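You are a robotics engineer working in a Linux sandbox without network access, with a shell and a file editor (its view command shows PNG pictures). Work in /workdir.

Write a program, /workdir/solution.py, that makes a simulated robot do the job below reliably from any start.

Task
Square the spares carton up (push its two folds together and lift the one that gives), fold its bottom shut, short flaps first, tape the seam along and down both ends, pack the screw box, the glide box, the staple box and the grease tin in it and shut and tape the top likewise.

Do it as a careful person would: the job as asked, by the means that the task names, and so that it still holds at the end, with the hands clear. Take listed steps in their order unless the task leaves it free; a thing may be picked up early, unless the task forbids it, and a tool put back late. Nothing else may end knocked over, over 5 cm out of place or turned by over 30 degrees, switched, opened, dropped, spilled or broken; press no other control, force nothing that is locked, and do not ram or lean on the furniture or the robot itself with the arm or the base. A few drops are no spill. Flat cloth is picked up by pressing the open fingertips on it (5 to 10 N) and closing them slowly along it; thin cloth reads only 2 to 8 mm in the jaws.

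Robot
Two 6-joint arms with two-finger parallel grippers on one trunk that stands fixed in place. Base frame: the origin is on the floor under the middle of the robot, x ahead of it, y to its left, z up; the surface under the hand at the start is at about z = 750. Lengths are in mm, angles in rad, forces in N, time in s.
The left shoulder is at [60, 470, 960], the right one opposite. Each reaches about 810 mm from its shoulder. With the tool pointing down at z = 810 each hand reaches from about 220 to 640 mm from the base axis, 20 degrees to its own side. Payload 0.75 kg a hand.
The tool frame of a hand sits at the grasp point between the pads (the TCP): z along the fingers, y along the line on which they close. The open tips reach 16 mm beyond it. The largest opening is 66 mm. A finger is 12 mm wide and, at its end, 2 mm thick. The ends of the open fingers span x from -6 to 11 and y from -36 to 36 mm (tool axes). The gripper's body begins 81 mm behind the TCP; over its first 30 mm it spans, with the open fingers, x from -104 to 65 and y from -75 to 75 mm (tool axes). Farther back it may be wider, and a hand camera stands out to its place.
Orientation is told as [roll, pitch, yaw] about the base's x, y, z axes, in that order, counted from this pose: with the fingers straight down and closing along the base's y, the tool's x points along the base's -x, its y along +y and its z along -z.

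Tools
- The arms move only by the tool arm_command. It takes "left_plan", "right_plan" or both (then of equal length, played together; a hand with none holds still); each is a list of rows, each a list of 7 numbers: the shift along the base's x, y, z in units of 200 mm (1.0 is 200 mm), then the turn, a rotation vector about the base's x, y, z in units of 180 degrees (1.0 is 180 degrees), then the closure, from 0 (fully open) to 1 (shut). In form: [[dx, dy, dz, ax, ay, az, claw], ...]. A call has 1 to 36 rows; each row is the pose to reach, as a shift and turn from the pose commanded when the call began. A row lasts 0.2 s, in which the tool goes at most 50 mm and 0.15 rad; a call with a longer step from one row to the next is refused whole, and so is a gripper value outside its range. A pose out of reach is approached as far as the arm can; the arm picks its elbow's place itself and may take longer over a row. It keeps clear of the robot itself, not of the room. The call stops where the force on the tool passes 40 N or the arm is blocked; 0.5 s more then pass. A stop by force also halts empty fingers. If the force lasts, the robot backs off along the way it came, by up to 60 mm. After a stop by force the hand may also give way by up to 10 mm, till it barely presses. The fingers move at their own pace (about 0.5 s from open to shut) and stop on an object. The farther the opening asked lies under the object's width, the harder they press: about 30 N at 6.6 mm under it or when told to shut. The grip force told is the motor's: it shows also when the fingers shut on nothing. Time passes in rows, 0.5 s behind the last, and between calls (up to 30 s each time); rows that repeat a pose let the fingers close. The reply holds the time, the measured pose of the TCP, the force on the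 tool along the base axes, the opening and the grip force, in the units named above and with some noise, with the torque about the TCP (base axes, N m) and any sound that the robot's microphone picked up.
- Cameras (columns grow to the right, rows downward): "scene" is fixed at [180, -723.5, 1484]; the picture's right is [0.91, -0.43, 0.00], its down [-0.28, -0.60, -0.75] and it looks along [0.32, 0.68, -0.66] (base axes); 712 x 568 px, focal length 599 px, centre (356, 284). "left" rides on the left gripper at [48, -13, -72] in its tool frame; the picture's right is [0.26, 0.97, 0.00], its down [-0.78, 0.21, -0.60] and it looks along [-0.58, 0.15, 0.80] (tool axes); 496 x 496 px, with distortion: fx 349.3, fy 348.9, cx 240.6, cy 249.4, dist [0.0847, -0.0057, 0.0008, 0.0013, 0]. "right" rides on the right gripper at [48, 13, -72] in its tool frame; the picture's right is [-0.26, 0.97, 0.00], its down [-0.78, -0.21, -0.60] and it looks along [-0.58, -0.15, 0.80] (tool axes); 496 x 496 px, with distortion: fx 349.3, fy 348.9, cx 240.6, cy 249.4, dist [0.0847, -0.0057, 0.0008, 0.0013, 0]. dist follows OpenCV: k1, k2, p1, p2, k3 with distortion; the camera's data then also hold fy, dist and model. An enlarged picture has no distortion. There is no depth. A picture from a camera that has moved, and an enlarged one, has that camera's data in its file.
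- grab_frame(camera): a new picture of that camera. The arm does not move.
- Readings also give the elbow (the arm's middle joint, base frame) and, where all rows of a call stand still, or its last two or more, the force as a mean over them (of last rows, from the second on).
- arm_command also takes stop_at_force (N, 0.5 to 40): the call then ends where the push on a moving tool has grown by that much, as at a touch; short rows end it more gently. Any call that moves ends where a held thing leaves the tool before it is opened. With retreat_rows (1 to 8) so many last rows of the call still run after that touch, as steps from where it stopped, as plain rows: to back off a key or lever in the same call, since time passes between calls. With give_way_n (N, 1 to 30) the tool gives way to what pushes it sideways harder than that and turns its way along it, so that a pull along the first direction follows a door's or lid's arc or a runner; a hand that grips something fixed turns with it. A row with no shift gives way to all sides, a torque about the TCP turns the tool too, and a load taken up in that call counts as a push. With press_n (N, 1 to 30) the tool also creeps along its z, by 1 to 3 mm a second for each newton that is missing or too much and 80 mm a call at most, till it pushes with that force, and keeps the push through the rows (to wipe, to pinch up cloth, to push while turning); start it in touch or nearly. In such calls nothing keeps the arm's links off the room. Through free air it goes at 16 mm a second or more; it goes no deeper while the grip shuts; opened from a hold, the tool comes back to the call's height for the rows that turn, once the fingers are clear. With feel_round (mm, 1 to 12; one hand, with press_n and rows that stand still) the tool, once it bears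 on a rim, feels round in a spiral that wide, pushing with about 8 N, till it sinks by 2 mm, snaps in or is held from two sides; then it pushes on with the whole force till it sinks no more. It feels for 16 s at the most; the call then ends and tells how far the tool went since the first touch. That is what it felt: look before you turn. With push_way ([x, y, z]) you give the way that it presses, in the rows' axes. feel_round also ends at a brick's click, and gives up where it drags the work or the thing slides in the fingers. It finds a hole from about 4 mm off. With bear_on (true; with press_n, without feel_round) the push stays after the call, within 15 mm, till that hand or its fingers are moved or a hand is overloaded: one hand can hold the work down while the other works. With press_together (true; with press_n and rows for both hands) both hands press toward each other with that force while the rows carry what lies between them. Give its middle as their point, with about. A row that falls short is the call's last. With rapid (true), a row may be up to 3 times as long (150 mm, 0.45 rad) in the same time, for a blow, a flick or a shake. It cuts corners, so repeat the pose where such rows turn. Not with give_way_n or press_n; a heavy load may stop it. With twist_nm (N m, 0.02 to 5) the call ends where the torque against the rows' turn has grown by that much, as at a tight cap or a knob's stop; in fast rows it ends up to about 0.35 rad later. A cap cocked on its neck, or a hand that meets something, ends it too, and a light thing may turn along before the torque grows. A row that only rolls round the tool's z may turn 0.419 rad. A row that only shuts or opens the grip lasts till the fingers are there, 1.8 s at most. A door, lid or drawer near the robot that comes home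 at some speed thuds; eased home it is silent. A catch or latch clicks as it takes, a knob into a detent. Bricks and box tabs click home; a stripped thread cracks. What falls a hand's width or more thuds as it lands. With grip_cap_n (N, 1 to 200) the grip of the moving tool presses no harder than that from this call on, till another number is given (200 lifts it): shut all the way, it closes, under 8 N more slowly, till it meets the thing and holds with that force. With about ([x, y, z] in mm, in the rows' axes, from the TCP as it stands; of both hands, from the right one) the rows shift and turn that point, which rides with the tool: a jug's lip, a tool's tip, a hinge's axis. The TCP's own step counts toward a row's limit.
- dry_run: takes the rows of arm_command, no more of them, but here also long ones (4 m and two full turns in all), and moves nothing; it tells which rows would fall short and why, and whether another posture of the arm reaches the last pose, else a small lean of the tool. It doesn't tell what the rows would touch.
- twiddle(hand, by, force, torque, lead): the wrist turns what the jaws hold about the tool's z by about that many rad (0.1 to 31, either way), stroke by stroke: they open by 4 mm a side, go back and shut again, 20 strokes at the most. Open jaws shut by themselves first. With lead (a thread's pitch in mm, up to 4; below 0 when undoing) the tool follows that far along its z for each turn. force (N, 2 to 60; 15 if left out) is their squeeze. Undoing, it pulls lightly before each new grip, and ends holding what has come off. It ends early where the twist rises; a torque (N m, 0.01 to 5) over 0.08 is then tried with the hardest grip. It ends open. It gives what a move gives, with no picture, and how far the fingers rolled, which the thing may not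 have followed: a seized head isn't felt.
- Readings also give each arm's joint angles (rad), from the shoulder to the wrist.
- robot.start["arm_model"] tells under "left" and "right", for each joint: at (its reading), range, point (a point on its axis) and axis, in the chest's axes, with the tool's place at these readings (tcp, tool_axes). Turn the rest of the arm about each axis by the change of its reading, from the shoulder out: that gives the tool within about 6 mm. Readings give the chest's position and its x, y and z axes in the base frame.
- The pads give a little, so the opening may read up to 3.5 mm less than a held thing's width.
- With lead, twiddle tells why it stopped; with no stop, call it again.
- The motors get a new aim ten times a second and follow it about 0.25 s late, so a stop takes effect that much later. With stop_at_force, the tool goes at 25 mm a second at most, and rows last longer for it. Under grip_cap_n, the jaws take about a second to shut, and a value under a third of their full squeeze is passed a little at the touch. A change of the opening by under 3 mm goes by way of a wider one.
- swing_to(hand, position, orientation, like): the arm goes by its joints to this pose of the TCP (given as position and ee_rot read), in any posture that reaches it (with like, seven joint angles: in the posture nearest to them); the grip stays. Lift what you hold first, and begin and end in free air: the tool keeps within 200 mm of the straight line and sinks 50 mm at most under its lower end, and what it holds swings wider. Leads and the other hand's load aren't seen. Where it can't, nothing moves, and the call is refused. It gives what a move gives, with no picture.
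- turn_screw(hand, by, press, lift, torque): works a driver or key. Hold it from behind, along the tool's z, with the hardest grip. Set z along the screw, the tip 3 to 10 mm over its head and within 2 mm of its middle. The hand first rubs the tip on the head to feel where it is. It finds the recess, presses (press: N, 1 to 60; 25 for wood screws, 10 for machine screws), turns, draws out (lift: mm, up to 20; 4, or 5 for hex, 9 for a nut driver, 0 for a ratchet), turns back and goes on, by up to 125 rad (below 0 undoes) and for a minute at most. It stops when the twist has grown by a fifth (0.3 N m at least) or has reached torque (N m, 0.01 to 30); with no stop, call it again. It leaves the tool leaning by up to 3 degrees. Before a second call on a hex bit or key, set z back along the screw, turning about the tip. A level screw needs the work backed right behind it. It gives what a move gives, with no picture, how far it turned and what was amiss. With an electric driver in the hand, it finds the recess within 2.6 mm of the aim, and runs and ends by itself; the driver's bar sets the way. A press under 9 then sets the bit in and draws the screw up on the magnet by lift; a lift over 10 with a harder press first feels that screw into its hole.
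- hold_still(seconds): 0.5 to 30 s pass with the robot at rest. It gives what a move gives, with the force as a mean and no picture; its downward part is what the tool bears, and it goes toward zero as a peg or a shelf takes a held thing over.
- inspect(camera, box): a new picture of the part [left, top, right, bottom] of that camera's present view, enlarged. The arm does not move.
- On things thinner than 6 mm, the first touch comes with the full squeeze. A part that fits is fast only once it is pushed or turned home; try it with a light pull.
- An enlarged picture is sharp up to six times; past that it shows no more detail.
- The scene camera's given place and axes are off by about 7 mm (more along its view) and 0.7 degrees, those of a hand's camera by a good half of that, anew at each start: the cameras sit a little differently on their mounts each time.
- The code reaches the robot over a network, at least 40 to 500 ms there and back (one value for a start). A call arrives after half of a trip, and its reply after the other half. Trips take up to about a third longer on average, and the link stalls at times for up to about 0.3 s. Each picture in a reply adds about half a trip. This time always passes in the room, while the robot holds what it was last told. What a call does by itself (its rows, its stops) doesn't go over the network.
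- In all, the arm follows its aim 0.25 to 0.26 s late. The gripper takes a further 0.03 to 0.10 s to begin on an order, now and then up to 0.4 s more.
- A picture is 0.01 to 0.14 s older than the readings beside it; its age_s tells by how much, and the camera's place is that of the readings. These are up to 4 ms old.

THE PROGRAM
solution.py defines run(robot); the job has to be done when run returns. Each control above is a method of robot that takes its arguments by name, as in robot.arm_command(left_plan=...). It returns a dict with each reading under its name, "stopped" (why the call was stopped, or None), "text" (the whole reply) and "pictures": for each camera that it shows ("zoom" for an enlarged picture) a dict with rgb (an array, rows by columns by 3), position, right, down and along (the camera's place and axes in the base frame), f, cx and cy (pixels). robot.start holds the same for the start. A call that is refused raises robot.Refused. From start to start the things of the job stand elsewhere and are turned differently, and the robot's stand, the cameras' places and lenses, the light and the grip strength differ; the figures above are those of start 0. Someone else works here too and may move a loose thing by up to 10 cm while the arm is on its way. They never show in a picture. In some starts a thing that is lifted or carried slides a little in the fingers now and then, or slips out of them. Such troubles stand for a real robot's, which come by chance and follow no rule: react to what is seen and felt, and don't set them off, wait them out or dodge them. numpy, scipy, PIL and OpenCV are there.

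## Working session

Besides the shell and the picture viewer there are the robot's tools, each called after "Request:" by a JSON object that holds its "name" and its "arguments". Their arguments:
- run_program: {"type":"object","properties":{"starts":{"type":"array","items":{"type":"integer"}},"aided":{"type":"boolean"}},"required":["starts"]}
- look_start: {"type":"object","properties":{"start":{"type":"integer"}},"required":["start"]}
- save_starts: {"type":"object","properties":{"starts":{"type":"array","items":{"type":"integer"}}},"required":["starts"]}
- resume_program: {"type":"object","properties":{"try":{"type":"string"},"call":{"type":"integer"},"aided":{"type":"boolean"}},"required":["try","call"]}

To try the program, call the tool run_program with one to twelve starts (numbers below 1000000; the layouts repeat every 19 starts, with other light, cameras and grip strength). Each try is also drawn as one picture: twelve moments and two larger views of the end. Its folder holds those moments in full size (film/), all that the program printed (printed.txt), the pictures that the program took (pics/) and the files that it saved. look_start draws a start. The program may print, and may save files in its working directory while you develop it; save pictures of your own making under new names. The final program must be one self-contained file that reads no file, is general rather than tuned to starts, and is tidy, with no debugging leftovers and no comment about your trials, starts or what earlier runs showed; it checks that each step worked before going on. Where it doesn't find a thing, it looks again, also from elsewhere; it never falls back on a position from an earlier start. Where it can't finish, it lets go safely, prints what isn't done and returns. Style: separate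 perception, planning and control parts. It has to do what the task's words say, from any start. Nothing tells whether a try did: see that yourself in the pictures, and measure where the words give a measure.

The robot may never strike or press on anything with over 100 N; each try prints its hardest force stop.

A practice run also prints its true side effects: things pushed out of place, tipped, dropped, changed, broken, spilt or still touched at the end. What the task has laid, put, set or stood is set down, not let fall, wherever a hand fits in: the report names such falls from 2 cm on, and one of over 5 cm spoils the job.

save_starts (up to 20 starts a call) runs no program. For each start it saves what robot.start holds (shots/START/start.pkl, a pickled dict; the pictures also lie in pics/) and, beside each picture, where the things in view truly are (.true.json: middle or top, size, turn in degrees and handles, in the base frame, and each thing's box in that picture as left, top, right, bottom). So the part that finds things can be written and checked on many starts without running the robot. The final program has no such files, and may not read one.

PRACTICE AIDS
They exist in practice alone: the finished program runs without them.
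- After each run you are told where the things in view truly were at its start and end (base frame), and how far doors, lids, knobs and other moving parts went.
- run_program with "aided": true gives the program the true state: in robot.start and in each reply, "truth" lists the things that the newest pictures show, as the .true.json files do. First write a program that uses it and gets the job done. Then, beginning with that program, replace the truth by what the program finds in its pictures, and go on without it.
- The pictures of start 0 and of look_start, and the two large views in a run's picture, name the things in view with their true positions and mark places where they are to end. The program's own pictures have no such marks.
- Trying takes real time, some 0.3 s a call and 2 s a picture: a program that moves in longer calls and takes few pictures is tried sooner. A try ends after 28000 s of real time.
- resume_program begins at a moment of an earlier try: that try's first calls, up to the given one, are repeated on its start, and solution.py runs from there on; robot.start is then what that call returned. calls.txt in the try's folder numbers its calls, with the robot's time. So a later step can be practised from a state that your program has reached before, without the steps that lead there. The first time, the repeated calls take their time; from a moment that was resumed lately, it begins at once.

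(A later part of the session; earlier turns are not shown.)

```bash
cd /workdir; cat src/e_ways.py src/f_plan.py
```

```text
# ======================================================================================
# Planning: ways through free air, and places to look from
# ======================================================================================

HAND_POINTS = np.array([(x, y, z) for x in (-33, 0, 38) for y in np.linspace(-75, 75, 9) for z in (-78, -103)]
                       + [(65, y, z) for y in (-25, 0, 25) for z in (-72, -95)]
                       + [(-108, y, z) for y in (-25, 25) for z in (-100, -143)]
                       + [(x, y, z) for x in (-35, 35) for y in (-35, 35) for z in (-140, -200, -240)], float)
FINGER_POINTS = np.array([(x, y, z) for x in (-6, 11) for y, z in ((-36, 16), (36, 16), (-42, -10), (42, -10))], float)
STAND_TOP = 832.0
STAND = SimpleNamespace(pose=level(-135, 0, STAND_TOP - 50, 0), size=vec(600, 1400, 100))
NOTHING = np.zeros((0, 3))
PARKED = (0.55, -0.35, 1.7)
SURVEY = [(0.8, -0.05, 2.1, -1.35, 0.55, -0.55), (1.0, -0.5, 2.35, -1.35, 0.55, -1.65), (0.75, 0.15, 1.2, -0.5, 1.45, -2.05),
          (0.65, 0.4, 0.85, -0.05, 1.9, 0.35), (0.25, -0.2, 2.1, 1.1, 1.1, 0.25), (0.2, 0.45, 1.15, 1.2, 1.65, 1.15),
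          (-0.65, -0.25, 2.2, 1.15, 1.2, 2.25), (-0.45, 0.2, 1.45, 1.1, 1.75, 0.7)]


def clearance(pose, things, points=HAND_POINTS):
    """How far the hand's body keeps from these things."""
    gaps = [np.abs(thing.pose.inv() @ (pose @ points)) - thing.size / 2 for thing in things]
    return min([(np.linalg.norm(np.maximum(d, 0), axis=1) + np.minimum(d.max(1), 0)).min() for d in gaps], default=99)


def lifted(pose, height, load):
    """The pose, raised till all of the hand and its load is above this height."""
    return pose + max(0, height - (pose @ np.r_[HAND_POINTS, FINGER_POINTS, load])[:, 2].min()) * Z


def way_over(side, start, end, flipped, height, load):
    """Straight up to this height, across with an even run of the joints, and straight down."""
    first, last = (lifted(pose, height, load) for pose in (start, end))
    a, b, way = posture(side, first, flipped), posture(side, last, flipped), []
    for q in np.linspace(a, b, 2 + int(np.max(np.abs(b - a) * (2, 2, 2, 1, 1, 1)) / 0.2))[1:-1]:
        for _ in range(3):
            q[:3] = posture(side, lifted(forward(side, q), height, load))[:3]
        way.append(forward(side, q))
    return [first, *way, last, end]


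def viewpoint(side, mount, target, distance, dip, around=0):
    """The upright hand whose camera sees the target over the fingertips, from its shoulder's side or so far round it."""
    heading = turn(Z, around) @ unit((target - SHOULDER[side]) * (1, 1, 0))
    sight = heading * cos(dip) - Z * sin(dip)
    R = aim(sight, np.cross(Z, heading)) @ aim(mount.R @ vec(0, -0.2, 1), Y).T
    return Pose(target - distance * sight - R @ mount.p, R)


# ======================================================================================
# Planning: hand poses for each step
# ======================================================================================

class Folds:
    """The two fingertips at the folds of the flat carton, whose frame lies under the middle of its front wall.

    The shut left hand leans away from its fold. The open right hand pushes with its far finger, and has the
    near one over the carton."""

    LEFT, RIGHT = -110.0, 260.0
    RIGHT_TIP = vec(3, -33, 16)

    def __init__(self, carton, things):
        self.flat = level(*carton.opened(90).pose.p[:2], TABLE, carton.pose.yaw)
        self.along, self.across = self.flat.R[:, 0], self.flat.R[:, 1]
        self.floor = {'left': 0.0, 'right': 0.0}

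        def cost(choice):
            self.lean, self.swing, self.line = choice
            pose = self.left(self.LEFT - 8, 2)
            return (400 * max(0, 0.1 - leeway('left', pose)) + max(0, 12 - clearance(pose, things))
                    + 0.2 * self.lean + 0.1 * self.swing - 0.03 * self.line)

        choices = [(lean, swing, line) for lean in (20, 24, 28, 32) for swing in (0, 12, 25) for line in (0, -15, -30)]
        self.lean, self.swing, self.line = min(choices, key=cost)

    @property
    def left_tip(self):
        return vec(9 if self.swing else 3, -2, 16)

    def left(self, a, z, more_lean=0):
        R = turn(Z, self.swing) @ turn(self.across, -self.lean - more_lean) @ aim(-Z, -self.along)
        return tool_with(self.left_tip, self.flat @ (a, self.line, z + self.floor['left']), R)

    def right(self, a, z, lean=22):
        R = turn(self.across, lean) @ aim(-Z, -self.along)
        return tool_with(self.RIGHT_TIP, self.flat @ (a, self.line, z + self.floor['right']), R)

    def corner(self, angle, push, press=0.0, rise=0.0):
        """The right fingertip in the upper right corner when the end walls stand at this angle, pushing left and down."""
        share = np.clip((angle - 40) / 38, 0, 1)
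        pose = self.right(LENGTH / 2 + WIDTH * cos(angle), CARD + WIDTH * sin(angle) - 1.5 * share + rise, 22 - 16 * share)
        return pushing('right', pose, -push * self.along - press * Z, self.RIGHT_TIP)

    def span(self, left, right):
        """The line from the left fingertip to the right one, in the carton's axes."""
        return (right @ self.RIGHT_TIP - left @ self.left_tip) @ self.flat.R


class Clasp:
    """An open hand with its fingertips on its end wall of the carton, the wrist flipped.

    The hand stands out from the wall toward the slant: 0 is up, and below 0 toward the robot."""

    EDGE, LEAN = vec(-3, 0, 16), 32

    def __init__(self, side, slant, spot):
        self.side, self.outward, self.spot = side, vec(0, sin(slant), cos(slant)), vec(0, *spot)

    def hand(self, carton, gap=0):
        inward = -END[self.side] * X
        R = aim(inward * cos(self.LEAN) - self.outward * sin(self.LEAN), np.cross(self.outward, inward))
        return carton @ tool_with(self.EDGE, self.spot - (LENGTH / 2 + CARD + gap) * inward, R)

    def pressing(self, carton, force):
        return pushing(self.side, self.hand(carton), -END[self.side] * force * carton.R[:, 0], self.EDGE)

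    def hardship(self, carton, things):
        """Grows where the hand comes near the table, the stand, these things or the ends of its reach."""
        return sum(300 * max(0, 0.2 - leeway(self.side, pose, True)) + max(0, 18 - clearance(pose, [STAND, *things]))
                   + max(0, TABLE + 18 - (pose @ HAND_POINTS)[:, 2].min()) for pose in (self.hand(carton), self.hand(carton, 25)))


class Bench:
    """The free strip of the table, known from where the flat carton lay. Behind it stand low things, and then tall ones."""

    WORK_YAW = -50

    def __init__(self, flat):
        self.work_x = np.clip(flat.p[0] - 40, 320, 395)
        self.rolling = level(self.work_x + 20, -135, TABLE + 168, -92)
        self.behind = [SimpleNamespace(pose=level(flat.p[0] + front + 200, 0, TABLE, 0), size=vec(400, 2000, 2 * height))
                       for front, height in ((115, 75), (240, 350))]

    def work_places(self, z):
        """The seam points at the left shoulder: so the right arm can take the tape gun over both ends."""
        return [level(self.work_x, y, z, self.WORK_YAW) for y in (-150, -175, -200)]

    def resting_places(self, z, lying):
        """Where a roll may end: turned toward the work place, unless another roll follows."""
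        return [level(self.work_x, y, z, yaw) for yaw in ((-88, -70) if lying else (-70, -88)) for y in (-140, -170, -200)]

    def is_work_place(self, box):
        return abs(box.p[0] - self.work_x) < 14 and -220 < box.p[1] < -125 and abs(box.yaw - self.WORK_YAW) < 6


class Carrying:
    """The way of the clasped carton to the best of some goals. With a place to roll at, its near side comes to the top."""

    def __init__(self, carton, goals, things, rolling=None):
        self.start, self.rolling = carton.pose, rolling
        spot = (-15, 30) if carton.lying else (-25 if rolling else 0, 10)
        slants = (-45, -55, -35, -65) if rolling else (-35, -45, -25, -10, 5, 20, 35)
        costs = {}
        for i, goal in enumerate(goals):
            picks = [min((2 * j + sum(Clasp(side, slant, spot).hardship(pose, things) for pose in (self.start, self.rolled(goal, 1))), slant)
                         for j, slant in enumerate(slants)) for side in SIDES]
            costs[goal, picks[0][1], picks[1][1]] = 2 * i + picks[0][0] + picks[1][0]
        self.goal, *slants = min(costs, key=costs.get)
        self.clasps = [Clasp(side, slant, spot) for side, slant in zip(SIDES, slants)]
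        self.end = self.rolled(self.goal, 1)

    def hands(self, carton, gap):
        return [clasp.hand(carton, gap) for clasp in self.clasps]

    def pressing(self, carton, force):
        return [clasp.pressing(carton, force) for clasp in self.clasps]

    @staticmethod
    def holds(carton, left, right):
        """Whether the fingertips are as far apart as the end walls."""
        return abs((right @ Clasp.EDGE - left @ Clasp.EDGE) @ carton.R[:, 0] - LENGTH - 2 * CARD) < 16

    def rolled(self, pose, share):
        return Pose(pose.p, pose.R @ turn(X, -90 * share)) if self.rolling else pose

    def over(self):
        height = self.rolling.p[2] if self.rolling else self.start.p[2] + 15
        first, last = (pose + (height - pose.p[2]) * Z for pose in (self.start, self.end))
        rolls = [self.rolled(self.rolling, share) for share in np.linspace(0, 1, 7)] if self.rolling else []
        corners = [self.start, first, *rolls, last]
        return [a.toward(b, share) for a, b in zip(corners, corners[1:])
                for share in np.linspace(0, 1, 2 + int(a.gap(b)[1] / 0.1 + a.gap(b)[0] / 60))[1:]]

    def down(self):
        return [self.over()[-1].toward(self.end, share) for share in (0.3, 0.6, 0.85, 1)]


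def finger(box, side, at, lean, roll=0, tip=0, swing=0, tilt=0):
    """A fingertip over the standing carton, the hand leaning back over its own end.

    The place is given toward the hand's own end, toward its own long flap (left: far, right: near) and up from the
    walls' middle. Unrolled, the jaws close across the seam; tip picks the finger of open jaws."""
    end = END[side]
    inward = -end * turn(Z, swing) @ box.R[:, 0]
    R = aim(inward * sin(lean) - Z * cos(lean), np.cross(Z, inward)) @ turn(Z, roll) @ turn(Y, -tilt)
    return tool_with((3, tip, 16), box @ (end * at[0], -end * at[1], at[2]), R)


def on_short_flap(box, side, a, z, lean, tip=33):
    """Jaws that close along the seam, with the inner fingertip, or the middle of both, at this place."""
    return finger(box, side, (a, -16, z), lean, 90, tip, 0, 12)


def astride_short_flap(box, side):
    """The jaws on both sides of the upright short flap's edge."""
    return finger(box, side, (109, 0, 104), 12, 90)


def holding_short_flap(box, a, z, lean):
    """The left hand on its short flap, out of the near long flap's way."""
    return finger(box, 'left', (a, 15, z), lean, 90, 33)


def on_long_flap(box, side, angle, radius=62):
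    """The shut hand where it bends its long flap to this angle."""
    return finger(box, side, (-6 + max(angle, 0) / 6, 77 - radius * sin(angle), 50 + radius * cos(angle)), 50)


def gun_grip(slant):
    """The right hand on the gun's handle, in the gun's frame; the fingers slant toward the nose."""
    return Pose((-200, 33, -4), turn(Y, -slant) @ turn(Z, 180) @ TOOL_DOWN)


GUN_HOLD = gun_grip(49) + vec(-3, -1.5, -12.5)  # once the gun has sagged against the hand
GUN_POINTS = block((310, 125, 58), (-141.5, 50.5, 0))


def gun_to_take(gun, calibration):
    """The gun's frame, turned about the grip as far as it takes to keep the wrist off its stop."""
    def cost(frame):
        roll = calibration.readings('right', frame @ gun_grip(8), False)[5]
        return frame.gap(gun)[1] + 10 * max(0, abs(roll) - 2.98)

    return min((gun.turned(Z, angle, gun @ gun_grip(8).p) for angle in range(-14, 15)), key=cost)


class Strip:
    """The way of the gun's roller: up the right end wall, along the seam and down the left end wall.

    A way point holds the roller's place along the seam and over the top, the gun's lean toward the right end,
    and the roller's push along the seam and upward. At each corner the roller eases off and clears the edge."""

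    TOP, WALL = 48 + CARD, LENGTH / 2 + CARD + 12
    PLAY = {1: vec(-3.5, -1, 9), -1: vec(12, -6.5, -9)}  # degrees by which the gun turns between the pads, either way

    ABOVE = (20, 110, 0)
    NEAR = [(WALL + 60, 0, 23, 0, 0), (WALL + 25, -30, 23, 0, 0), (WALL + 10, -43, 23, 0, 0)]
    UP = [(WALL, -45, 23, 0, 0), (WALL, -45, 23, -6.5, 0), (WALL, -20, 23, -6.5, 1), (WALL, 2, 23, -4, 1)]
    OVER = [UP[-1], (WALL, 28, 18, -1, 1), (108, 28, 2, -0.5, 0), (90, 18, -4, -0.5, 0)]
    FIRST_HALF = [OVER[-1], (78, 12, -9, -0.5, -9), (24, 12, -9, -0.5, -9)]
    SECOND_HALF = [FIRST_HALF[-1], (-88, 12, -9, -0.5, -9), (-100, 12, -9, -0.5, -6)]
    ROUND = [SECOND_HALF[-1], (-116, 20, -12, 0, 0), (-WALL - 14, 16, -50, 0, 0), (-WALL - 10, -12, -54, 0, 0), (-WALL, -18, -54, 6.5, 0)]
    DOWN = [ROUND[-1], (-WALL, -36, -54, 6.5, 0), (-WALL, -64, -54, 6.5, 0)]
    CUT = [DOWN[-1], (-WALL, -64, -42, 6, 0), (-WALL, -54, -32, 5, 0)]
    AWAY = [CUT[-1], (-WALL - 30, -50, -30, 0, 0)]

    def __init__(self, box, hold):
        self.box, self.hold, self.lead = box, hold, np.zeros(3)

    def gun(self, a, z, lean):
        nose, back = vec(-sin(lean), 0, -cos(lean)), vec(cos(lean), 0, -sin(lean))
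        return self.box @ Pose((a, 0, self.TOP + z), np.column_stack([nose, back, np.cross(nose, back)]))

    def bearing(self, a, z, lean, push=0.0, lift=0.0):
        """Where the hand is while the roller pushes. The gun is canted so that its handle stays against the hand."""
        gun, force = self.gun(a, z, lean), self.box.R @ vec(push, 0, lift)
        gun = gun.turned(gun.R[:, 1], 1.5, gun.p)
        grip = gun @ self.hold.p
        torque = np.cross(gun.p - grip, force + 2.0 * Z) @ gun.R[:, 2] / 1000
        play = self.PLAY[1 if torque < 0 else -1]
        return gun.turned(gun.R @ play, -np.linalg.norm(play) * math.tanh(abs(torque) / 0.8), grip) @ self.hold

    def hand(self, a, z, lean, push=0.0, lift=0.0):
        pose = self.bearing(a, z, lean, push, lift) + self.box.R @ self.lead
        return pushing('right', pose, self.box.R @ vec(push, 0, lift), self.hold.inv().p)

    def steer(self, point, hand):
        """Leads the hand by what it has lagged at this way point, but for the way in which the roller presses."""
        roller = self.hold.inv().p
        lag = (self.bearing(*point) @ roller - hand @ roller) @ self.box.R
        self.lead = np.clip(self.lead + 0.7 * lag * (abs(point[3]) < 3, 1, abs(point[4]) < 3), -25, 25)

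    def hands(self, way):
        way = np.array(way, float)
        return [self.hand(*point) for a, b in zip(way, way[1:])
                for point in np.linspace(a, b, 2 + int(np.linalg.norm((b - a) * (1, 1, 2.5, 4, 2)) / 8))[1:]]


def inside_long_flap(box, side, angle, force=0.0):
    """The shut hand where it bends its long flap outward by this angle."""
    pose = finger(box, side, (-END[side] * 30, 72 + 60 * sin(angle), 48 + 60 * cos(angle)), 40)
    return pushing(side, pose, force * (box.R @ vec(0, -END[side] * cos(angle), -sin(angle))), (3, 0, 16))


def item_grip(item, slant=0):
    """The hand on the item's top, in the item's frame: the jaws close across it, the hand leans back along it."""
    return Pose((0, 0, item.size[2] / 2 - 1), turn(Y, slant) @ turn(Z, 180) @ TOOL_DOWN)


def pick(item, things):
    """The item, turned to suit the left arm, and that hand's hold on it."""
    costs = {}
    for yaw in range(0, 360, 15 if item.round else 180):
        for slant in (0, 12, -12, 24, -24):
            turned, hold = item.moved(item.pose @ level(0, 0, 0, yaw)), item_grip(item, slant)
            hands = [turned.pose @ hold, turned.pose @ hold + 60 * Z, on_stand(item.name, 'left').pose @ hold]
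            costs[turned, hold] = (0.3 * abs(slant) + 3 * abs(posture('left', hands[0])[5])
                                   + sum(200 * max(0, 0.25 - leeway('left', hand)) for hand in hands)
                                   + max(0, 15 - clearance(hands[0], things)) + 3 * max(0, 8 - clearance(hands[0], things, FINGER_POINTS)))
    return min(costs, key=costs.get)


def on_stand(name, side):
    """The item on the stand between the arms, where the left hand leaves it for the right one; turned as this hand takes it."""
    return Item(name, 125, 0, STAND_TOP, -90 * END[side])


# The items make two stacks, which leave the right end free for its short flap to be bent in.
# For each: its place along the seam, the height of what it rests on, and the hand's slant.
STACKS = {'glide box': (-69, 7.5, 15), 'screw box': (12, 6, 3), 'staple box': (-64, 62.5, 15), 'grease tin': (5, 41, 3)}


def in_carton(name, box):
    along, floor, _ = STACKS[name]
    return Item(name, *(box @ vec(along, 0, 0))[:2], TABLE + floor, box.yaw)
```

```bash
cd /workdir; cat src/g_arms.py src/h_eyes.py
```

```text
# ======================================================================================
# Control: the arms
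# ======================================================================================

class Arms:
    """Moves the hands in true coordinates: undoes the zero errors and the joints' lag, and makes the rows."""

    LAG = 6.3e-5  # rad by which a rising joint trails its command, for each mm of lever on it

    def __init__(self, robot):
        self.robot, self.last = robot, robot.start
        self.calibration = Calibration(robot.start)
        self.sent, self.aim, self.rising, self.lead, self.flipped = {}, {}, {}, {}, {}
        self.claw, self.load, self.heard = dict.fromkeys(SIDES, 0.0), dict.fromkeys(SIDES, NOTHING), ''
        for side in SIDES:
            self._rest(side)

    def _rest(self, side):
        self.sent[side], self.aim[side] = read_pose(self.last, side), joint_angles(self.last, side)
        self.rising[side], self.lead[side], self.flipped[side] = np.zeros(2), np.zeros(6), self.aim[side][4] < 0

    def _take_reply(self, reply):
        self.last = reply
        self.heard += ' '.join(line for line in reply['text'].split('\n') if line.startswith('heard'))
        why = reply['stopped'] or next((key for key in reply if 'out of reach' in key), None)
        if why:
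            for side in SIDES:
                self._rest(side)
            raise (Slip if 'left the tool' in str(why) else Trouble)(why)

    def pose(self, side):
        return self.calibration.hand(side, joint_angles(self.last, side))

    def command(self, side):
        return self.calibration.hand(side, self.aim[side])

    def opening(self, side):
        return self.last[side + '_opening']

    def look(self, side):
        data = self.robot.grab_frame(camera=side)['pictures'][side]
        joints = posture(side, camera_pose(data) @ self.calibration.mount[side].inv(), self.flipped[side])
        return self.calibration.place(Picture(data, side, joints, self.opening(side)))

    def swing(self, side, joints):
        """Goes to these readings of the joints, and so gives the command a known value."""
        goal = forward(side, joints)
        angles = Rotation.from_matrix(goal.R @ TOOL_DOWN).as_euler('xyz')
        self._take_reply(self.robot.swing_to(hand=side, position=goal.p.tolist(), orientation=angles.tolist(),
                                             like=np.insert(joints, 2, 0).tolist()))
        self._rest(side)
        self.sent[side], self.aim[side] = goal, np.array(joints, float)

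    def _lead_rising_joints(self, side, pose):
        """The command that takes the hand on to this pose."""
        q = self.calibration.readings(side, pose, self.flipped[side])
        self.rising[side] = np.clip(self.rising[side] - (q - self.aim[side])[1:3] / 0.004, 0, 1)
        self.aim[side] = q
        lever = (pose.p - 110 * pose.R[:, 2] - SHOULDER[side])[:2] @ vec(math.cos(q[0]), END[side] * math.sin(q[0]))
        levers = vec(lever, lever - 59.5 * math.cos(q[1]) - 300 * math.sin(q[1]))
        return forward(side, np.clip(q - np.r_[0, self.LAG * levers * self.rising[side], 0, 0, 0], *JOINT_RANGE.T))

    @staticmethod
    def _divide(ways, step, twist):
        """Cuts ways of equal length, each with its start, into even steps."""
        steps = {side: [] for side in ways}
        for i in range(len(next(iter(ways.values()))) - 1):
            gaps = [way[i].gap(way[i + 1]) for way in ways.values()]
            n = max(1, math.ceil(max(max(d / step, a / twist) for d, a in gaps)))
            for side, way in ways.items():
                steps[side] += [way[i].toward(way[i + 1], (k + 1) / n) for k in range(n)]
        return steps

    def _row(self, side, pose):
        base = self.sent[side]
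        return [*((pose.p - base.p) / 200).tolist(), *(rotvec(pose.R @ base.R.T) / math.pi).tolist(), float(self.claw[side])]

    @staticmethod
    def _ways(left, right):
        return {side: [way] if isinstance(way, Pose) else list(way) for side, way in zip(SIDES, (left, right)) if way is not None}

    def move(self, left=None, right=None, step=36.0, twist=0.125, claw=None, hold=0, **options):
        """Both hands pass their way points together, and then stand still for so many rows."""
        ways = self._ways(left, right)
        self.lead.update({side: np.zeros(6) for side in ways})
        self.claw.update(claw or {})
        for side in claw or {}:
            ways.setdefault(side, [self.command(side)])
        count = max(len(way) for way in ways.values())
        rows = self._divide({s: [self.command(s)] + way + way[-1:] * (count - len(way)) for s, way in ways.items()}, step, twist)
        rows = self._divide({s: [self.sent[s]] + [self._lead_rising_joints(s, pose) for pose in r] for s, r in rows.items()}, 49, 0.148)
        rows = {s: r + r[-1:] * hold for s, r in rows.items()}
        while next(iter(rows.values())):
            n = min(next((k for k, pose in enumerate(r[:36]) if self.sent[s].gap(pose)[1] > 2.9), 36) for s, r in rows.items())
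            self._take_reply(self.robot.arm_command(**{s + '_plan': [self._row(s, pose) for pose in r[:n]] for s, r in rows.items()}, **options))
            self.sent.update({s: r[:n][-1] for s, r in rows.items()})
            rows = {s: r[n:] for s, r in rows.items()}

    def together(self, pairs, **options):
        self.move(*zip(*pairs), **options)

    def go(self, side, way, **options):
        self.move(**{side: way}, **options)

    def grip(self, side, closure, **options):
        self.move(claw={side: closure}, **options)

    def travel(self, height, left=None, right=None, flipped=False, **options):
        """Goes to the goals over all that is below this height. Wrists flip with the arms drawn back."""
        goals = {side: goal for side, goal in zip(SIDES, (left, right)) if goal}
        flipping = [side for side in goals if self.flipped[side] != flipped]
        if flipping:
            pitch = 0.4 if flipped else -0.4
            self.travel(height, **{side: forward(side, (*PARKED, 0, pitch, 0)) for side in flipping}, flipped=not flipped)
            for side in flipping:
                self.swing(side, (*PARKED, 0, -pitch, 0))
        self.move(**{side: way_over(side, self.command(side), goal, flipped, height, self.load[side]) for side, goal in goals.items()}, **options)

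    def track(self, left=None, right=None, gain=0.9, again=0, tol=2.0, free=0 * Z, **options):
        """Passes the way points one by one, each led by what the readings have lagged so far, but for the free direction."""
        ways = self._ways(left, right)
        count, leads = len(next(iter(ways.values()))), {side: self.lead[side] for side in ways}
        for i in range(count + again):
            aims, worst = {side: way[min(i, count - 1)] for side, way in ways.items()}, 0
            self.move(**{side: Pose(q.p + leads[side][:3], spin(leads[side][3:]) @ q.R) for side, q in aims.items()}, **options)
            for side, goal in aims.items():
                now = self.pose(side)
                miss = goal.p - now.p - free * ((goal.p - now.p) @ free)
                lead = leads[side] + gain * np.r_[miss, 0.7 * rotvec(goal.R @ now.R.T)]
                self.lead[side] = leads[side] = np.clip(lead, *np.outer((-1, 1), [30] * 3 + [0.1] * 3))
                worst = max(worst, np.linalg.norm(miss))
            if i >= count - 1 and worst < tol:
                break

    def touch_down(self, depth, **starts):
        """Lowers the hands from these commands till each is held up."""
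        for down in range(0, depth + 1, 3):
            self.move(**{side: pose - down * Z for side, pose in starts.items()}, step=4, hold=1)
            starts = {side: pose for side, pose in starts.items() if self.pose(side).p[2] - self.command(side).p[2] < 2.5}
            if not starts:
                return
        raise Trouble('no ground was felt')

    def park(self, height):
        """Draws both arms back, and gives their commands known values."""
        for side in SIDES:
            joints = (*PARKED, 0, -0.4 if self.flipped[side] else 0.4, 0)
            self.travel(height, **{side: forward(side, joints)}, flipped=self.flipped[side])
            self.swing(side, (*PARKED, 0, 0.5, 0))


# ======================================================================================
# Control: looking
# ======================================================================================

class Eyes:
    """Takes the hands to where their cameras see a thing, and finds it. Height is that of the free air."""

    ANGLES = [(0, 1.0), (-22, 1.1), (18, 1.2)]  # how far round the thing each new look is, and how much farther off

    def __init__(self, arms):
        self.arms, self.pictures = arms, []

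    def survey(self, height, shift=0.0):
        """Pictures of the table from many postures, to which the calibration is then fitted."""
        self.pictures = []
        for joints in SURVEY:
            self.arms.travel(height, *(forward(side, np.add(joints, shift)) for side in SIDES), claw=dict.fromkeys(SIDES, 0), hold=1)
            self.pictures += [self.arms.look(side) for side in SIDES]
        self.arms.calibration.fit(self.pictures)
        return self.pictures

    def views(self, height, target, distance, dip, **arounds):
        goals = {side: viewpoint(side, self.arms.calibration.camera[side], target, distance, dip, around) for side, around in arounds.items()}
        self.arms.travel(height, **{side: lifted(goal, height, NOTHING) for side, goal in goals.items()}, claw=dict.fromkeys(goals, 0), hold=1)
        return [self.arms.look(side) for side in goals]

    def find(self, guesses, height, distance, dip, least=1, **arounds):
        """Looks from so many places at least, and from more where the thing isn't surely seen."""
        self.pictures, found = [], None
        for count, (more, farther) in enumerate(self.ANGLES, 1):
            target = (found or guesses[0]).pose.p
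            self.pictures += self.views(height, target, distance * farther, dip, **{side: a + more for side, a in arounds.items()})
            found = recognise(guesses, self.pictures)
            if found and count >= least and (count > 1 or found.match > found.marks[1]):
                return found
        raise Trouble(f'the {guesses[0].name} was not found')

    def confirm(self, shape, side):
        """The thing as this hand sees it from where it is, provided that it is still in its place."""
        self.pictures = [self.arms.look(side)]
        seen = refine(shape, self.pictures)
        if seen.match < shape.marks[0] or shape.pose.gap(seen.pose)[0] > 14:
            raise Trouble(f'the {shape.name} is not where it was seen')
        return seen

    def hold_on_gun(self, height):
        """How the right hand holds the gun, as the left camera sees it."""
        guess = HeldGun(self.arms.pose('right'), GUN_HOLD)
        self.pictures = []
        for around in (-25, 20):
            self.pictures += self.views(height, guess.frame @ vec(-130, 45, 0), 340, 25, left=around)
        gun = refine(guess, self.pictures, (24, 16, 10, 6, 4, 3, 3))
        if gun.match < gun.marks[0]:
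            raise Trouble('the tape gun does not sit in the hand as it should')
        return gun.hold
```

```bash
cd /workdir; cat src/i_moves.py
```

```text
# ======================================================================================
# Control: the moves. Height is that of the free air, and box is the standing carton's pose.
# ======================================================================================

def lift_fold(arms, height, folds, higher):
    """Feels for the table beside the folds, pushes them together and lifts the right one."""
    push = 15.0
    arms.travel(height, folds.left(folds.LEFT - 14, 60), folds.right(folds.RIGHT + 14, 60), claw={'left': 1, 'right': 0})
    arms.move(folds.left(folds.LEFT - 14, 20), folds.right(folds.RIGHT + 14, 20), step=20)
    arms.touch_down(18, left=folds.left(folds.LEFT - 14, 7.5), right=folds.right(folds.RIGHT + 14, 6.7))
    folds.floor = {'left': (arms.pose('left') @ folds.left_tip)[2] - TABLE - 1.5, 'right': (arms.pose('right') @ folds.RIGHT_TIP)[2] - TABLE - 0.7}
    arms.move(folds.left(folds.LEFT - 14, 12), folds.right(folds.RIGHT + 14, 20), step=10)
    if max(folds.floor.values()) > 4.5:
        raise Trouble('a finger has come down on something other than the table')
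    arms.track(folds.left(folds.LEFT - 7, 2.8), folds.right(folds.RIGHT + 7, 9 + higher), again=4, tol=0.9, gain=0.7, step=5)
    left, right = arms.command('left') + 7 * folds.along, arms.command('right') - 7 * folds.along

    def pair(force, rise=0.0):
        shorter = WIDTH - math.sqrt(WIDTH ** 2 - rise ** 2)
        return (pushing('left', left, force * folds.along - force / 10 * Z, folds.left_tip),
                pushing('right', right + rise * Z - shorter * folds.along, -force * folds.along, folds.RIGHT_TIP))

    arms.move(left, right, step=3)
    arms.together([pair(force) for force in np.linspace(0, push, 7)], step=8, hold=2)
    flat = folds.span(arms.pose('left'), arms.pose('right'))
    if flat[0] > folds.RIGHT - folds.LEFT - 12:
        arms.together([pair(push, rise) for rise in (3, 6, 9, 12, 16, 22, 30, 38, 46, 54, 62)], step=9, hold=1)
        change = folds.span(arms.pose('left'), arms.pose('right')) - flat
        if -8 < change[0] + WIDTH - math.sqrt(max(WIDTH ** 2 - (change[2] + 5) ** 2, 0)) < 4.5:
            return
        arms.together([pair(push, 30), pair(push, 8)], step=9)
    arms.together([pair(push / 2), pair(0), (left - 15 * folds.along + 5 * Z, right + 15 * folds.along + 5 * Z)], step=9)
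    raise Trouble('the fold has not given')


def meet_corners(arms, height, folds, angle):
    """Puts the fingers back on a carton that has stayed half open."""
    left, right = folds.left(folds.LEFT, 4), folds.corner(angle, 0, rise=-4)
    arms.travel(height, left - 14 * folds.along + 25 * Z, right + 20 * folds.along + 25 * Z, claw={'left': 1, 'right': 0})
    arms.track(left - 8 * folds.along, right + 10 * folds.along, again=2, step=10)


def overbend(arms, folds, first):
    """Takes the end walls from this angle far past square, since they spring back."""
    pushes = [(angle, np.interp(angle, (28, 70), (13, 4.5))) for angle in np.r_[np.arange(first, 77, 4), 78]]
    arms.together([(pushing('left', folds.left(folds.LEFT, 3, max(0, angle - 40) / 4), push * folds.along, folds.left_tip),
                    folds.corner(angle, push)) for angle, push in pushes], step=10)
    arms.go('right', [folds.corner(78, 5, press) for press in (6, 11, 15)], step=4, hold=1)
    arms.go('left', [folds.left(folds.LEFT - 20, 40, 10), folds.left(folds.LEFT - 150, 230, 10)])
    arms.go('right', [folds.corner(angle, np.interp(angle, (90, 115), (5, 2)), np.interp(angle, (100, 125), (15, 6)))
                      for angle in range(81, 136, 3)], step=10, hold=2)
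    arms.go('right', [folds.corner(angle, 0, 0, 141 - angle) for angle in range(135, 85, -9)], step=14)


def carry(arms, height, way):
    """Clasps the carton by its end walls and sets it down elsewhere, or rolled over by a quarter."""
    start, end, force = way.start, way.end, 12.0
    arms.travel(height, *(pose + 40 * Z for pose in way.hands(start, 40)), flipped=True, claw=dict.fromkeys(SIDES, 0))
    arms.together([way.hands(start, 18)])
    arms.track(*way.hands(start, 8), again=1, step=10)
    arms.together([way.pressing(start, f) for f in np.linspace(0, force, 6)], step=8, hold=1)
    if not way.holds(start, arms.pose('left'), arms.pose('right')):
        arms.together([way.hands(start, 0), way.hands(start, 40)], step=14)
        raise Trouble('the carton is not between the hands')
    arms.together([way.pressing(pose, force) for pose in way.over()], step=24, twist=0.09)
    arms.together([way.pressing(pose, force) for pose in way.down()], step=12, hold=1)
    arms.together([way.pressing(end, f) for f in np.linspace(force, 0, 4)] + [way.hands(end, 25)], step=10)
    arms.together([[pose + 50 * Z for pose in way.hands(end, 45)]])


def drag(arms, height, box, goal):
    """Slides the open, empty carton by its short flaps."""
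    arms.travel(height, *(astride_short_flap(box, side) + 50 * Z for side in SIDES), claw=dict.fromkeys(SIDES, 0))
    arms.track(*([astride_short_flap(box, side) + rise * Z for rise in (30, 0)] for side in SIDES), step=20)
    arms.move(claw=dict.fromkeys(SIDES, 1), hold=3)
    arms.move(*([astride_short_flap(box.toward(goal, share), side) for share in (0.35, 0.7, 1)] for side in SIDES), step=12, hold=1)
    arms.move(claw=dict.fromkeys(SIDES, 0), hold=2)


def splay_long_flaps(arms, height, carton, angle):
    """Bends both long flaps outward, so that the hand fits between them."""
    box, first = carton.pose, -16 - max(0, carton.flaps[2:].max())
    arms.travel(height, *(inside_long_flap(box, side, first) + 55 * Z for side in SIDES), claw=dict.fromkeys(SIDES, 1))
    arms.track(*([inside_long_flap(box, side, first) + rise * Z for rise in (35, 0)] for side in SIDES))
    arms.move(*([inside_long_flap(box, side, a, np.clip(a / 2, 0, 6)) for a in np.linspace(-8, angle, 7)] for side in SIDES), step=10, hold=1)
    arms.move(*([inside_long_flap(box, side, 20), inside_long_flap(box, side, 0) + 80 * Z] for side in SIDES), step=20)


def fold_short_flaps(arms, height, box, packed):
    """Pushes both short flaps in and pinches them toward their walls, so that they spring back to level.

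    Over the stacks there is no room for that: there the left hand stays on its flap."""
    way = [(160, 170, 32), (135, 108, 30), (100, 106, 28), (70, 92, 24), (66, 60, 18), (66, 8, 15)]
    ways = {side: [on_short_flap(box, side, *point) for point in way] for side in SIDES}
    if packed:
        ways['left'] = [holding_short_flap(box, *point) for point in way[:-1] + [(62, 50, 18)]]
    arms.travel(height, *(ways[side][0] for side in SIDES), claw=dict.fromkeys(SIDES, 0))
    arms.track(*(ways[side][1:] for side in SIDES), step=14)
    if packed:
        arms.go('left', pushing('left', holding_short_flap(box, 62, 46, 18) + arms.lead['left'][:3] * (1, 1, 0), -14 * Z, (3, 33, 16)), step=6)
    sides = SIDES[packed:]
    try:
        arms.move(**{side: on_short_flap(box, side, 107, 0, 14, 0) for side in sides}, step=8, claw=dict.fromkeys(sides, 0.72), hold=3)
        arms.move(**{side: on_short_flap(box, side, 72, 25, 15) for side in sides}, step=10, claw=dict.fromkeys(sides, 0))
    except Slip:
        arms.move(**{side: on_short_flap(box, side, 72, 25, 15) for side in sides}, step=10, claw=dict.fromkeys(sides, 0))
    arms.move(**{side: [on_short_flap(box, side, 72, 75, 24), on_short_flap(box, side, 85, 150, 34)] for side in sides}, step=30)


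def bend_long_flaps(arms, height, carton, sides, last):
    """Bends these long flaps in as far as this angle, and lets them spring back."""
    box, first = carton.pose, carton.flaps[2:].min() - 14
    outside = {side: on_long_flap(box, side, first) - END[side] * 18 * box.R[:, 1] for side in sides}
    arms.travel(height, **{side: outside[side] + 50 * Z for side in sides}, claw=dict.fromkeys(sides, 1))
    arms.track(**outside, again=1)
    try:
        for angles in np.array_split(np.r_[np.arange(first, last - 2, 6), last], 3):
            arms.move(**{side: [on_long_flap(box, side, angle) for angle in angles] for side in sides}, step=10, hold=1)
    finally:
        arms.move(**{side: finger(box, side, (25, 40, 145), 50) for side in sides}, step=20, hold=1)


def fold_long_flaps(arms, height, carton, holding):
    """Bends both at once, so that the pushes cancel. The near one first takes over a short flap that is held."""
    if holding:
        bend_long_flaps(arms, height, carton, ['right'], 66)
        arms.go('left', [holding_short_flap(carton.pose, 66, 70, 18), holding_short_flap(carton.pose, 85, 160, 32)], step=20)
    bend_long_flaps(arms, height, carton, SIDES, 100)


def check_grip(arms, side, width):
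    if not width - 5.5 < arms.opening(side) < width + 3:
        raise Slip(f'the {side} hand does not hold it')


def take_gun(arms, gun):
    """From above it, grips the handle lightly and lifts it about the nose, till the handle's end bears on the hand."""
    grip = gun @ gun_grip(8)
    arms.track(right=[grip + 15 * Z, grip], step=12, again=1)
    arms.grip('right', 1, hold=5, grip_cap_n=12)
    check_grip(arms, 'right', 23)
    held, nose = arms.command('right'), gun @ vec(0, 0, -29)
    way = [Pose(held.turned(gun.R[:, 1], angle, nose).p, held.R) for angle in (15, 30, 45)]
    arms.go('right', way + [way[-1] + 50 * Z], step=15, hold=3)
    arms.grip('right', 1, hold=3, grip_cap_n=200)
    check_grip(arms, 'right', 23)
    arms.load['right'] = GUN_HOLD.inv() @ GUN_POINTS


def put_gun(arms, height, gun, hold):
    """Sets the nose down where it lay, and lowers the handle about it."""
    grip, nose = gun @ gun_grip(8), gun @ vec(0, 0, -29)
    slant = math.degrees(math.atan2(hold.R[0, 2], -hold.R[2, 2]))
    way = [Pose((gun @ hold).turned(gun.R[:, 1], angle, nose).p, grip.R) for angle in np.linspace(slant - 8, 0, 6)]
    arms.travel(height, right=way[0] + 100 * Z)
    arms.track(right=[way[0] + 60 * Z, way[0] + 12 * Z], step=20)
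    arms.go('right', way[0], step=6)
    arms.grip('right', 1, hold=2, grip_cap_n=12)
    arms.go('right', way[1:], step=12, hold=1)
    arms.grip('right', 0.3, hold=2, grip_cap_n=200)
    arms.load['right'] = NOTHING
    arms.go('right', arms.command('right') + 100 * Z, claw={'right': 0})


def hold_down(arms, height, pose, claw, force):
    """The left fingertips come down on the long flaps and bear on them."""
    arms.travel(height, left=pose + 85 * Z, claw={'left': claw})
    arms.track(left=[pose + 60 * Z, pose + 25 * Z], step=14, free=Z)
    arms.go('left', [pushing('left', pose, -f * Z, (3, 0, 16)) for f in (force / 3, force)], step=12, hold=1)


def roll_along(arms, strip, *ways):
    for way in ways:
        arms.go('right', strip.hands(way), step=12)
        strip.steer(way[-1], arms.pose('right'))


def lay_strip(arms, strip):
    """The left hand holds the flaps down ahead of the roller, and from halfway on beside the seam."""
    roll_along(arms, strip, strip.NEAR[:2], strip.NEAR[1:], strip.UP[:2], strip.UP[1:], strip.OVER, strip.FIRST_HALF[:2], strip.FIRST_HALF[1:])
    beside = finger(strip.box, 'left', (60, 57, strip.TOP), 48, swing=-60)
    arms.go('left', arms.pose('left') + 40 * Z, step=15)
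    hold_down(arms, beside.p[2] + 40, beside, 0.4, 18)
    roll_along(arms, strip, strip.SECOND_HALF[:2], strip.SECOND_HALF[1:], strip.ROUND[:-1], strip.ROUND[-2:],
               strip.DOWN[:2], strip.DOWN[1:], strip.CUT[:2], strip.CUT[1:], strip.AWAY)


def take_item(arms, side, item, hold):
    """From above it."""
    hand = item.pose @ hold
    arms.track(**{side: hand + 24 * Z}, again=1, tol=1.5, step=20)
    arms.track(**{side: hand}, step=12)
    arms.grip(side, 1, hold=2)
    check_grip(arms, side, item.size[1])
    arms.go(side, hand + 70 * Z, step=20)
    check_grip(arms, side, item.size[1])
    arms.load[side] = hold.inv() @ block(item.size)


def set_down(arms, side, hand, *approach):
    """Lets go once the load is borne. Tells how far above its place that was."""
    arms.track(**{side: [*approach, hand + 14 * Z]}, step=20, free=Z)
    try:
        arms.touch_down(18, **{side: hand + arms.lead[side][:3] + 10 * Z})
    except Trouble:
        if arms.pose(side).p[2] > hand.p[2] + 8:
            raise
    return arms.pose(side).p[2] - hand.p[2]


def release(arms, side, *away):
    arms.grip(side, 0, hold=1)
    arms.load[side] = NOTHING
    arms.go(side, away, step=25)
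```

```bash
cd /workdir; cat src/j_job.py
```

```text
# ======================================================================================
# The job
# ======================================================================================

class Job:
    """Each step is tried until a fresh look shows it done."""

    TRIES = 6

    def __init__(self, robot):
        self.arms = Arms(robot)
        self.eyes, self.troubles = Eyes(self.arms), (Trouble, robot.Refused)
        self.carton = self.bench = self.gun = self.gun_home = self.held = None
        self.hoped, self.items, self.packed, self.hold, self.taped = [], {}, [], GUN_HOLD, False

    def steps(self):
        """For each step: its name, what it takes, and what shows that it is done."""
        placed = (self.place, lambda: self.bench.is_work_place(self.carton.pose))
        return [('find the things', self.take_stock, lambda: self.gun and len(self.items) == len(ITEMS)),
                ('square the carton up', self.square_up, lambda: 74 < self.carton.corner < 104),
                ('stand it bottom up', self.roll, lambda: not self.carton.lying),
                ('place it for folding', *placed),
                ('fold the bottom shut', self.fold, lambda: self.carton.flaps[2:].min() > 33),
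                ('tape the bottom', self.tape, lambda: self.taped),
                ('lay it on its side', self.roll, lambda: self.carton.lying),
                ('stand it upright', self.roll, lambda: not self.carton.lying),
                ('place it for packing', *placed),
                ('open its flaps wide', self.splay, lambda: self.carton.flaps[2:].max() < -11),
                *((f'pack the {name}', lambda _, name=name: self.pack(name), lambda name=name: name in self.packed) for name in STACKS),
                ('fold the top shut', self.fold, lambda: self.carton.flaps[2:].min() > 33),
                ('tape the top', self.tape, lambda: self.taped)]

    def run(self):
        steps = self.steps()
        while steps and self.attempt(*steps[0]):
            steps.pop(0)
        self.let_go()
        print('Not done: ' + ', '.join(step[0] for step in steps) if steps else 'The carton is packed, shut and taped.')

    def attempt(self, name, work, is_done):
        fresh = True
        for count in range(self.TRIES):
            try:
                if not fresh:
                    self.see_carton()
                if is_done():
                    return True
                work(count)
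                self.see_carton()
                fresh = True
            except self.troubles as trouble:
                print(f'Trouble on try {count + 1} to {name}: {trouble}')
                self.let_go()
                fresh = self.carton is None
        return fresh and is_done()

    @property
    def height(self):
        """Where the free air begins."""
        return max([STAND_TOP + 60] + [carton.top + 25 for carton in [self.carton, *self.hoped] if carton])

    def obstacles(self, but=None):
        return [*self.bench.behind, self.gun, *(item for name, item in self.items.items() if name != but and name not in self.packed)]

    def let_go(self):
        """Sets down what is held, and draws the hands back."""
        arms = self.arms
        for _ in range(3):
            try:
                empty = [side for side in SIDES if not len(arms.load[side]) or arms.opening(side) < 12]
                arms.load.update(dict.fromkeys(empty, NOTHING))
                arms.move(*(arms.pose(side) + 30 * Z for side in SIDES), claw=dict.fromkeys(empty, 0), step=15, grip_cap_n=200)
                for side in set(SIDES) - set(empty):
                    if self.held:
                        self.leave_on_stand(side, *self.held)
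                    else:
                        put_gun(arms, self.height, self.gun_home, self.hold)
                return arms.park(self.height)
            except self.troubles as trouble:
                print(f'Trouble in letting go: {trouble}')

    def see_carton(self):
        self.carton = self.eyes.find([*self.hoped, self.carton], self.height, 430, 52, left=0, right=30)
        self.hoped = []
        self.taped = self.carton.flaps.min() > 80 and min(tape_cover(self.carton, self.eyes.pictures) - vec(0.75, 0.5, 0.5)) > 0

    def see_item(self, guess, side):
        self.items[guess.name] = self.eyes.find([guess], self.height, 270, 68, **{side: 0})
        return self.items[guess.name]

    def take_stock(self, count):
        """Calibrates the arms, and finds the carton, the items and the gun."""
        arms, eyes = self.arms, self.eyes
        for side in SIDES:
            arms.swing(side, SURVEY[0])
        pictures = eyes.survey(self.height - 20, 0.06 * count * (-1) ** count)
        flat = discover(Carton(0, 0, -90, True, False, 2), pictures)
        if not flat or arms.calibration.doubt > 4:
            raise Trouble('the flat carton was not found')
        for _ in range(2):
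            arms.calibration.anchor(flat, pictures)
            flat = refine(flat.opened(2), pictures)
        self.carton, self.bench = flat, Bench(flat.opened(90).pose)
        for side, shapes in (('left', [Item(name, 0, 0, TABLE + 3.5) for name in ITEMS]), ('right', [Gun(0, 0, TABLE, 0)])):
            for off in (330, 420, 250):
                pictures += eyes.views(self.height, flat.pose @ vec(END[side] * off - 60, 0, 20), 400, 62, **{side: 0})
                found = {shape.name: discover(shape, pictures) for shape in shapes}
                if all(found.values()):
                    break
            self.gun = found.pop(Gun.name, self.gun)
            self.items.update({name: item for name, item in found.items() if item})

    def square_up(self, count):
        folds, corner = Folds(self.carton, self.obstacles()), self.carton.corner
        self.hoped = [self.carton.opened(angle) for angle in (85, 65, 45, 20)]
        if corner < 12:
            lift_fold(self.arms, STAND_TOP + 40, folds, (0, -1.2, 1.2)[count % 3])
        else:
            meet_corners(self.arms, self.height, folds, corner)
        overbend(self.arms, folds, 30 if corner < 12 else min(corner, 74))

    def roll(self, _):
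        rolled = self.carton.rolled()
        way = Carrying(self.carton, self.bench.resting_places(rolled.pose.p[2], rolled.lying), self.obstacles(), self.bench.rolling)
        height, self.hoped = self.height, [rolled.moved(way.goal), self.carton.moved(way.goal)]
        carry(self.arms, height, way)

    def place(self, _):
        goals = self.bench.work_places(self.carton.pose.p[2])
        if self.carton.lower_shut:
            self.hoped = [self.carton.moved(goals[0])]
            drag(self.arms, self.height, self.carton.pose, goals[0])
        else:
            way = Carrying(self.carton, goals, self.obstacles())
            self.hoped = [self.carton.moved(way.goal)]
            carry(self.arms, self.height, way)

    def splay(self, count):
        self.hoped = [self.carton.with_flaps(0, 0, -19, -19)]
        splay_long_flaps(self.arms, self.height, self.carton, 40 + 4 * count)

    def fold(self, _):
        """The long flaps follow only once the short ones are seen to be in."""
        packed, long = bool(self.packed), self.carton.flaps[2:]
        shorts_first = long.max() < 15
        if shorts_first:
            height, self.hoped = self.height, [self.carton.with_flaps(a, b, *long) for a, b in ((88, 88), (88, 40), (40, 88))]
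            fold_short_flaps(self.arms, height, self.carton.pose, packed)
            self.carton = self.eyes.find(self.hoped, height, 430, 52, **({'right': 30} if packed else {'left': 0, 'right': 30}))
            if self.carton.flaps[packed:2].min() < 70:
                raise Trouble('a short flap has not stayed in')
        self.hoped = [self.carton.with_flaps(70 if packed else 88, 88, 47, 47)]
        fold_long_flaps(self.arms, self.height, self.carton, packed and shorts_first)

    def tape(self, count):
        arms, eyes = self.arms, self.eyes
        self.gun = eyes.find([self.gun], self.height, 360, 66, right=0)
        if count == 0 or not self.gun_home:
            self.gun_home = gun_to_take(self.gun.frame, arms.calibration)
        arms.travel(self.height, right=gun_to_take(self.gun.frame, arms.calibration) @ gun_grip(8) + 55 * Z, hold=1)
        self.held, self.hold = None, GUN_HOLD
        take_gun(arms, gun_to_take(eyes.confirm(self.gun, 'right').frame, arms.calibration))
        strip = Strip(self.carton.pose, self.hold)
        arms.travel(self.height, right=strip.hand(*strip.ABOVE), hold=1)
        strip.hold = self.hold = eyes.hold_on_gun(self.height)
        arms.travel(self.height, right=strip.hand(*strip.NEAR[0]))
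        self.hoped = [self.carton.with_flaps(90, 90, 90, 90)]
        hold_down(arms, self.height, finger(strip.box, 'left', (25, 0, strip.TOP), 44), 0, 16)
        strip.box = eyes.confirm(self.hoped[0], 'left').pose
        lay_strip(arms, strip)
        arms.move(arms.pose('left') + 100 * Z, arms.pose('right') + 130 * Z)
        arms.move(arms.command('left') + vec(-30, 130, 70), strip.hand(*strip.ABOVE), claw={'left': 0})
        put_gun(arms, self.height, self.gun_home, self.hold)

    def take(self, side, item, hold):
        self.arms.travel(self.height, **{side: item.pose @ hold + 45 * Z}, hold=1)
        item = self.eyes.confirm(item, side)
        self.held = item.name, hold
        take_item(self.arms, side, item, hold)

    def leave_on_stand(self, side, name, hold):
        hand = on_stand(name, side).pose @ hold
        self.arms.travel(self.height, **{side: hand + 50 * Z})
        self.items[name] = on_stand(name, 'right')
        set_down(self.arms, side, hand, hand + 30 * Z)
        release(self.arms, side, hand + 60 * Z, hand + vec(100, -250 * END[side], 160))

    def pack(self, name):
        """The left hand brings the item to the stand between the arms, and the right one from there into the carton."""
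        arms, box = self.arms, self.carton.pose
        if self.items[name].state[2] < STAND_TOP - 30:
            item, hold = pick(self.see_item(self.items[name], 'left'), self.obstacles(but=name))
            self.take('left', item, hold)
            self.leave_on_stand('left', name, hold)
        item, goal = self.see_item(self.items[name], 'right'), in_carton(name, box)
        item.state[3] = -90 + wrap(item.state[3] + 90, 180) * (not item.round)
        hold = item_grip(item, STACKS[name][2])
        self.take('right', item, hold)
        hand, room = goal.pose @ hold, 14 * box.R[:, 0]
        above = lifted(hand + room, self.height, arms.load['right'])
        arms.travel(self.height, right=above)
        if set_down(arms, 'right', hand, above.toward(hand + room, 0.4), hand + room + 35 * Z) > 14:
            raise Trouble(f'the {name} has caught on something')
        release(arms, 'right', hand + 30 * Z, above)
        if not top_shows(goal, [arms.look('right')]):
            print(f'The {name} is not plainly seen in the carton.')
        self.packed.append(name)


def run(robot):
    Job(robot).run()
```

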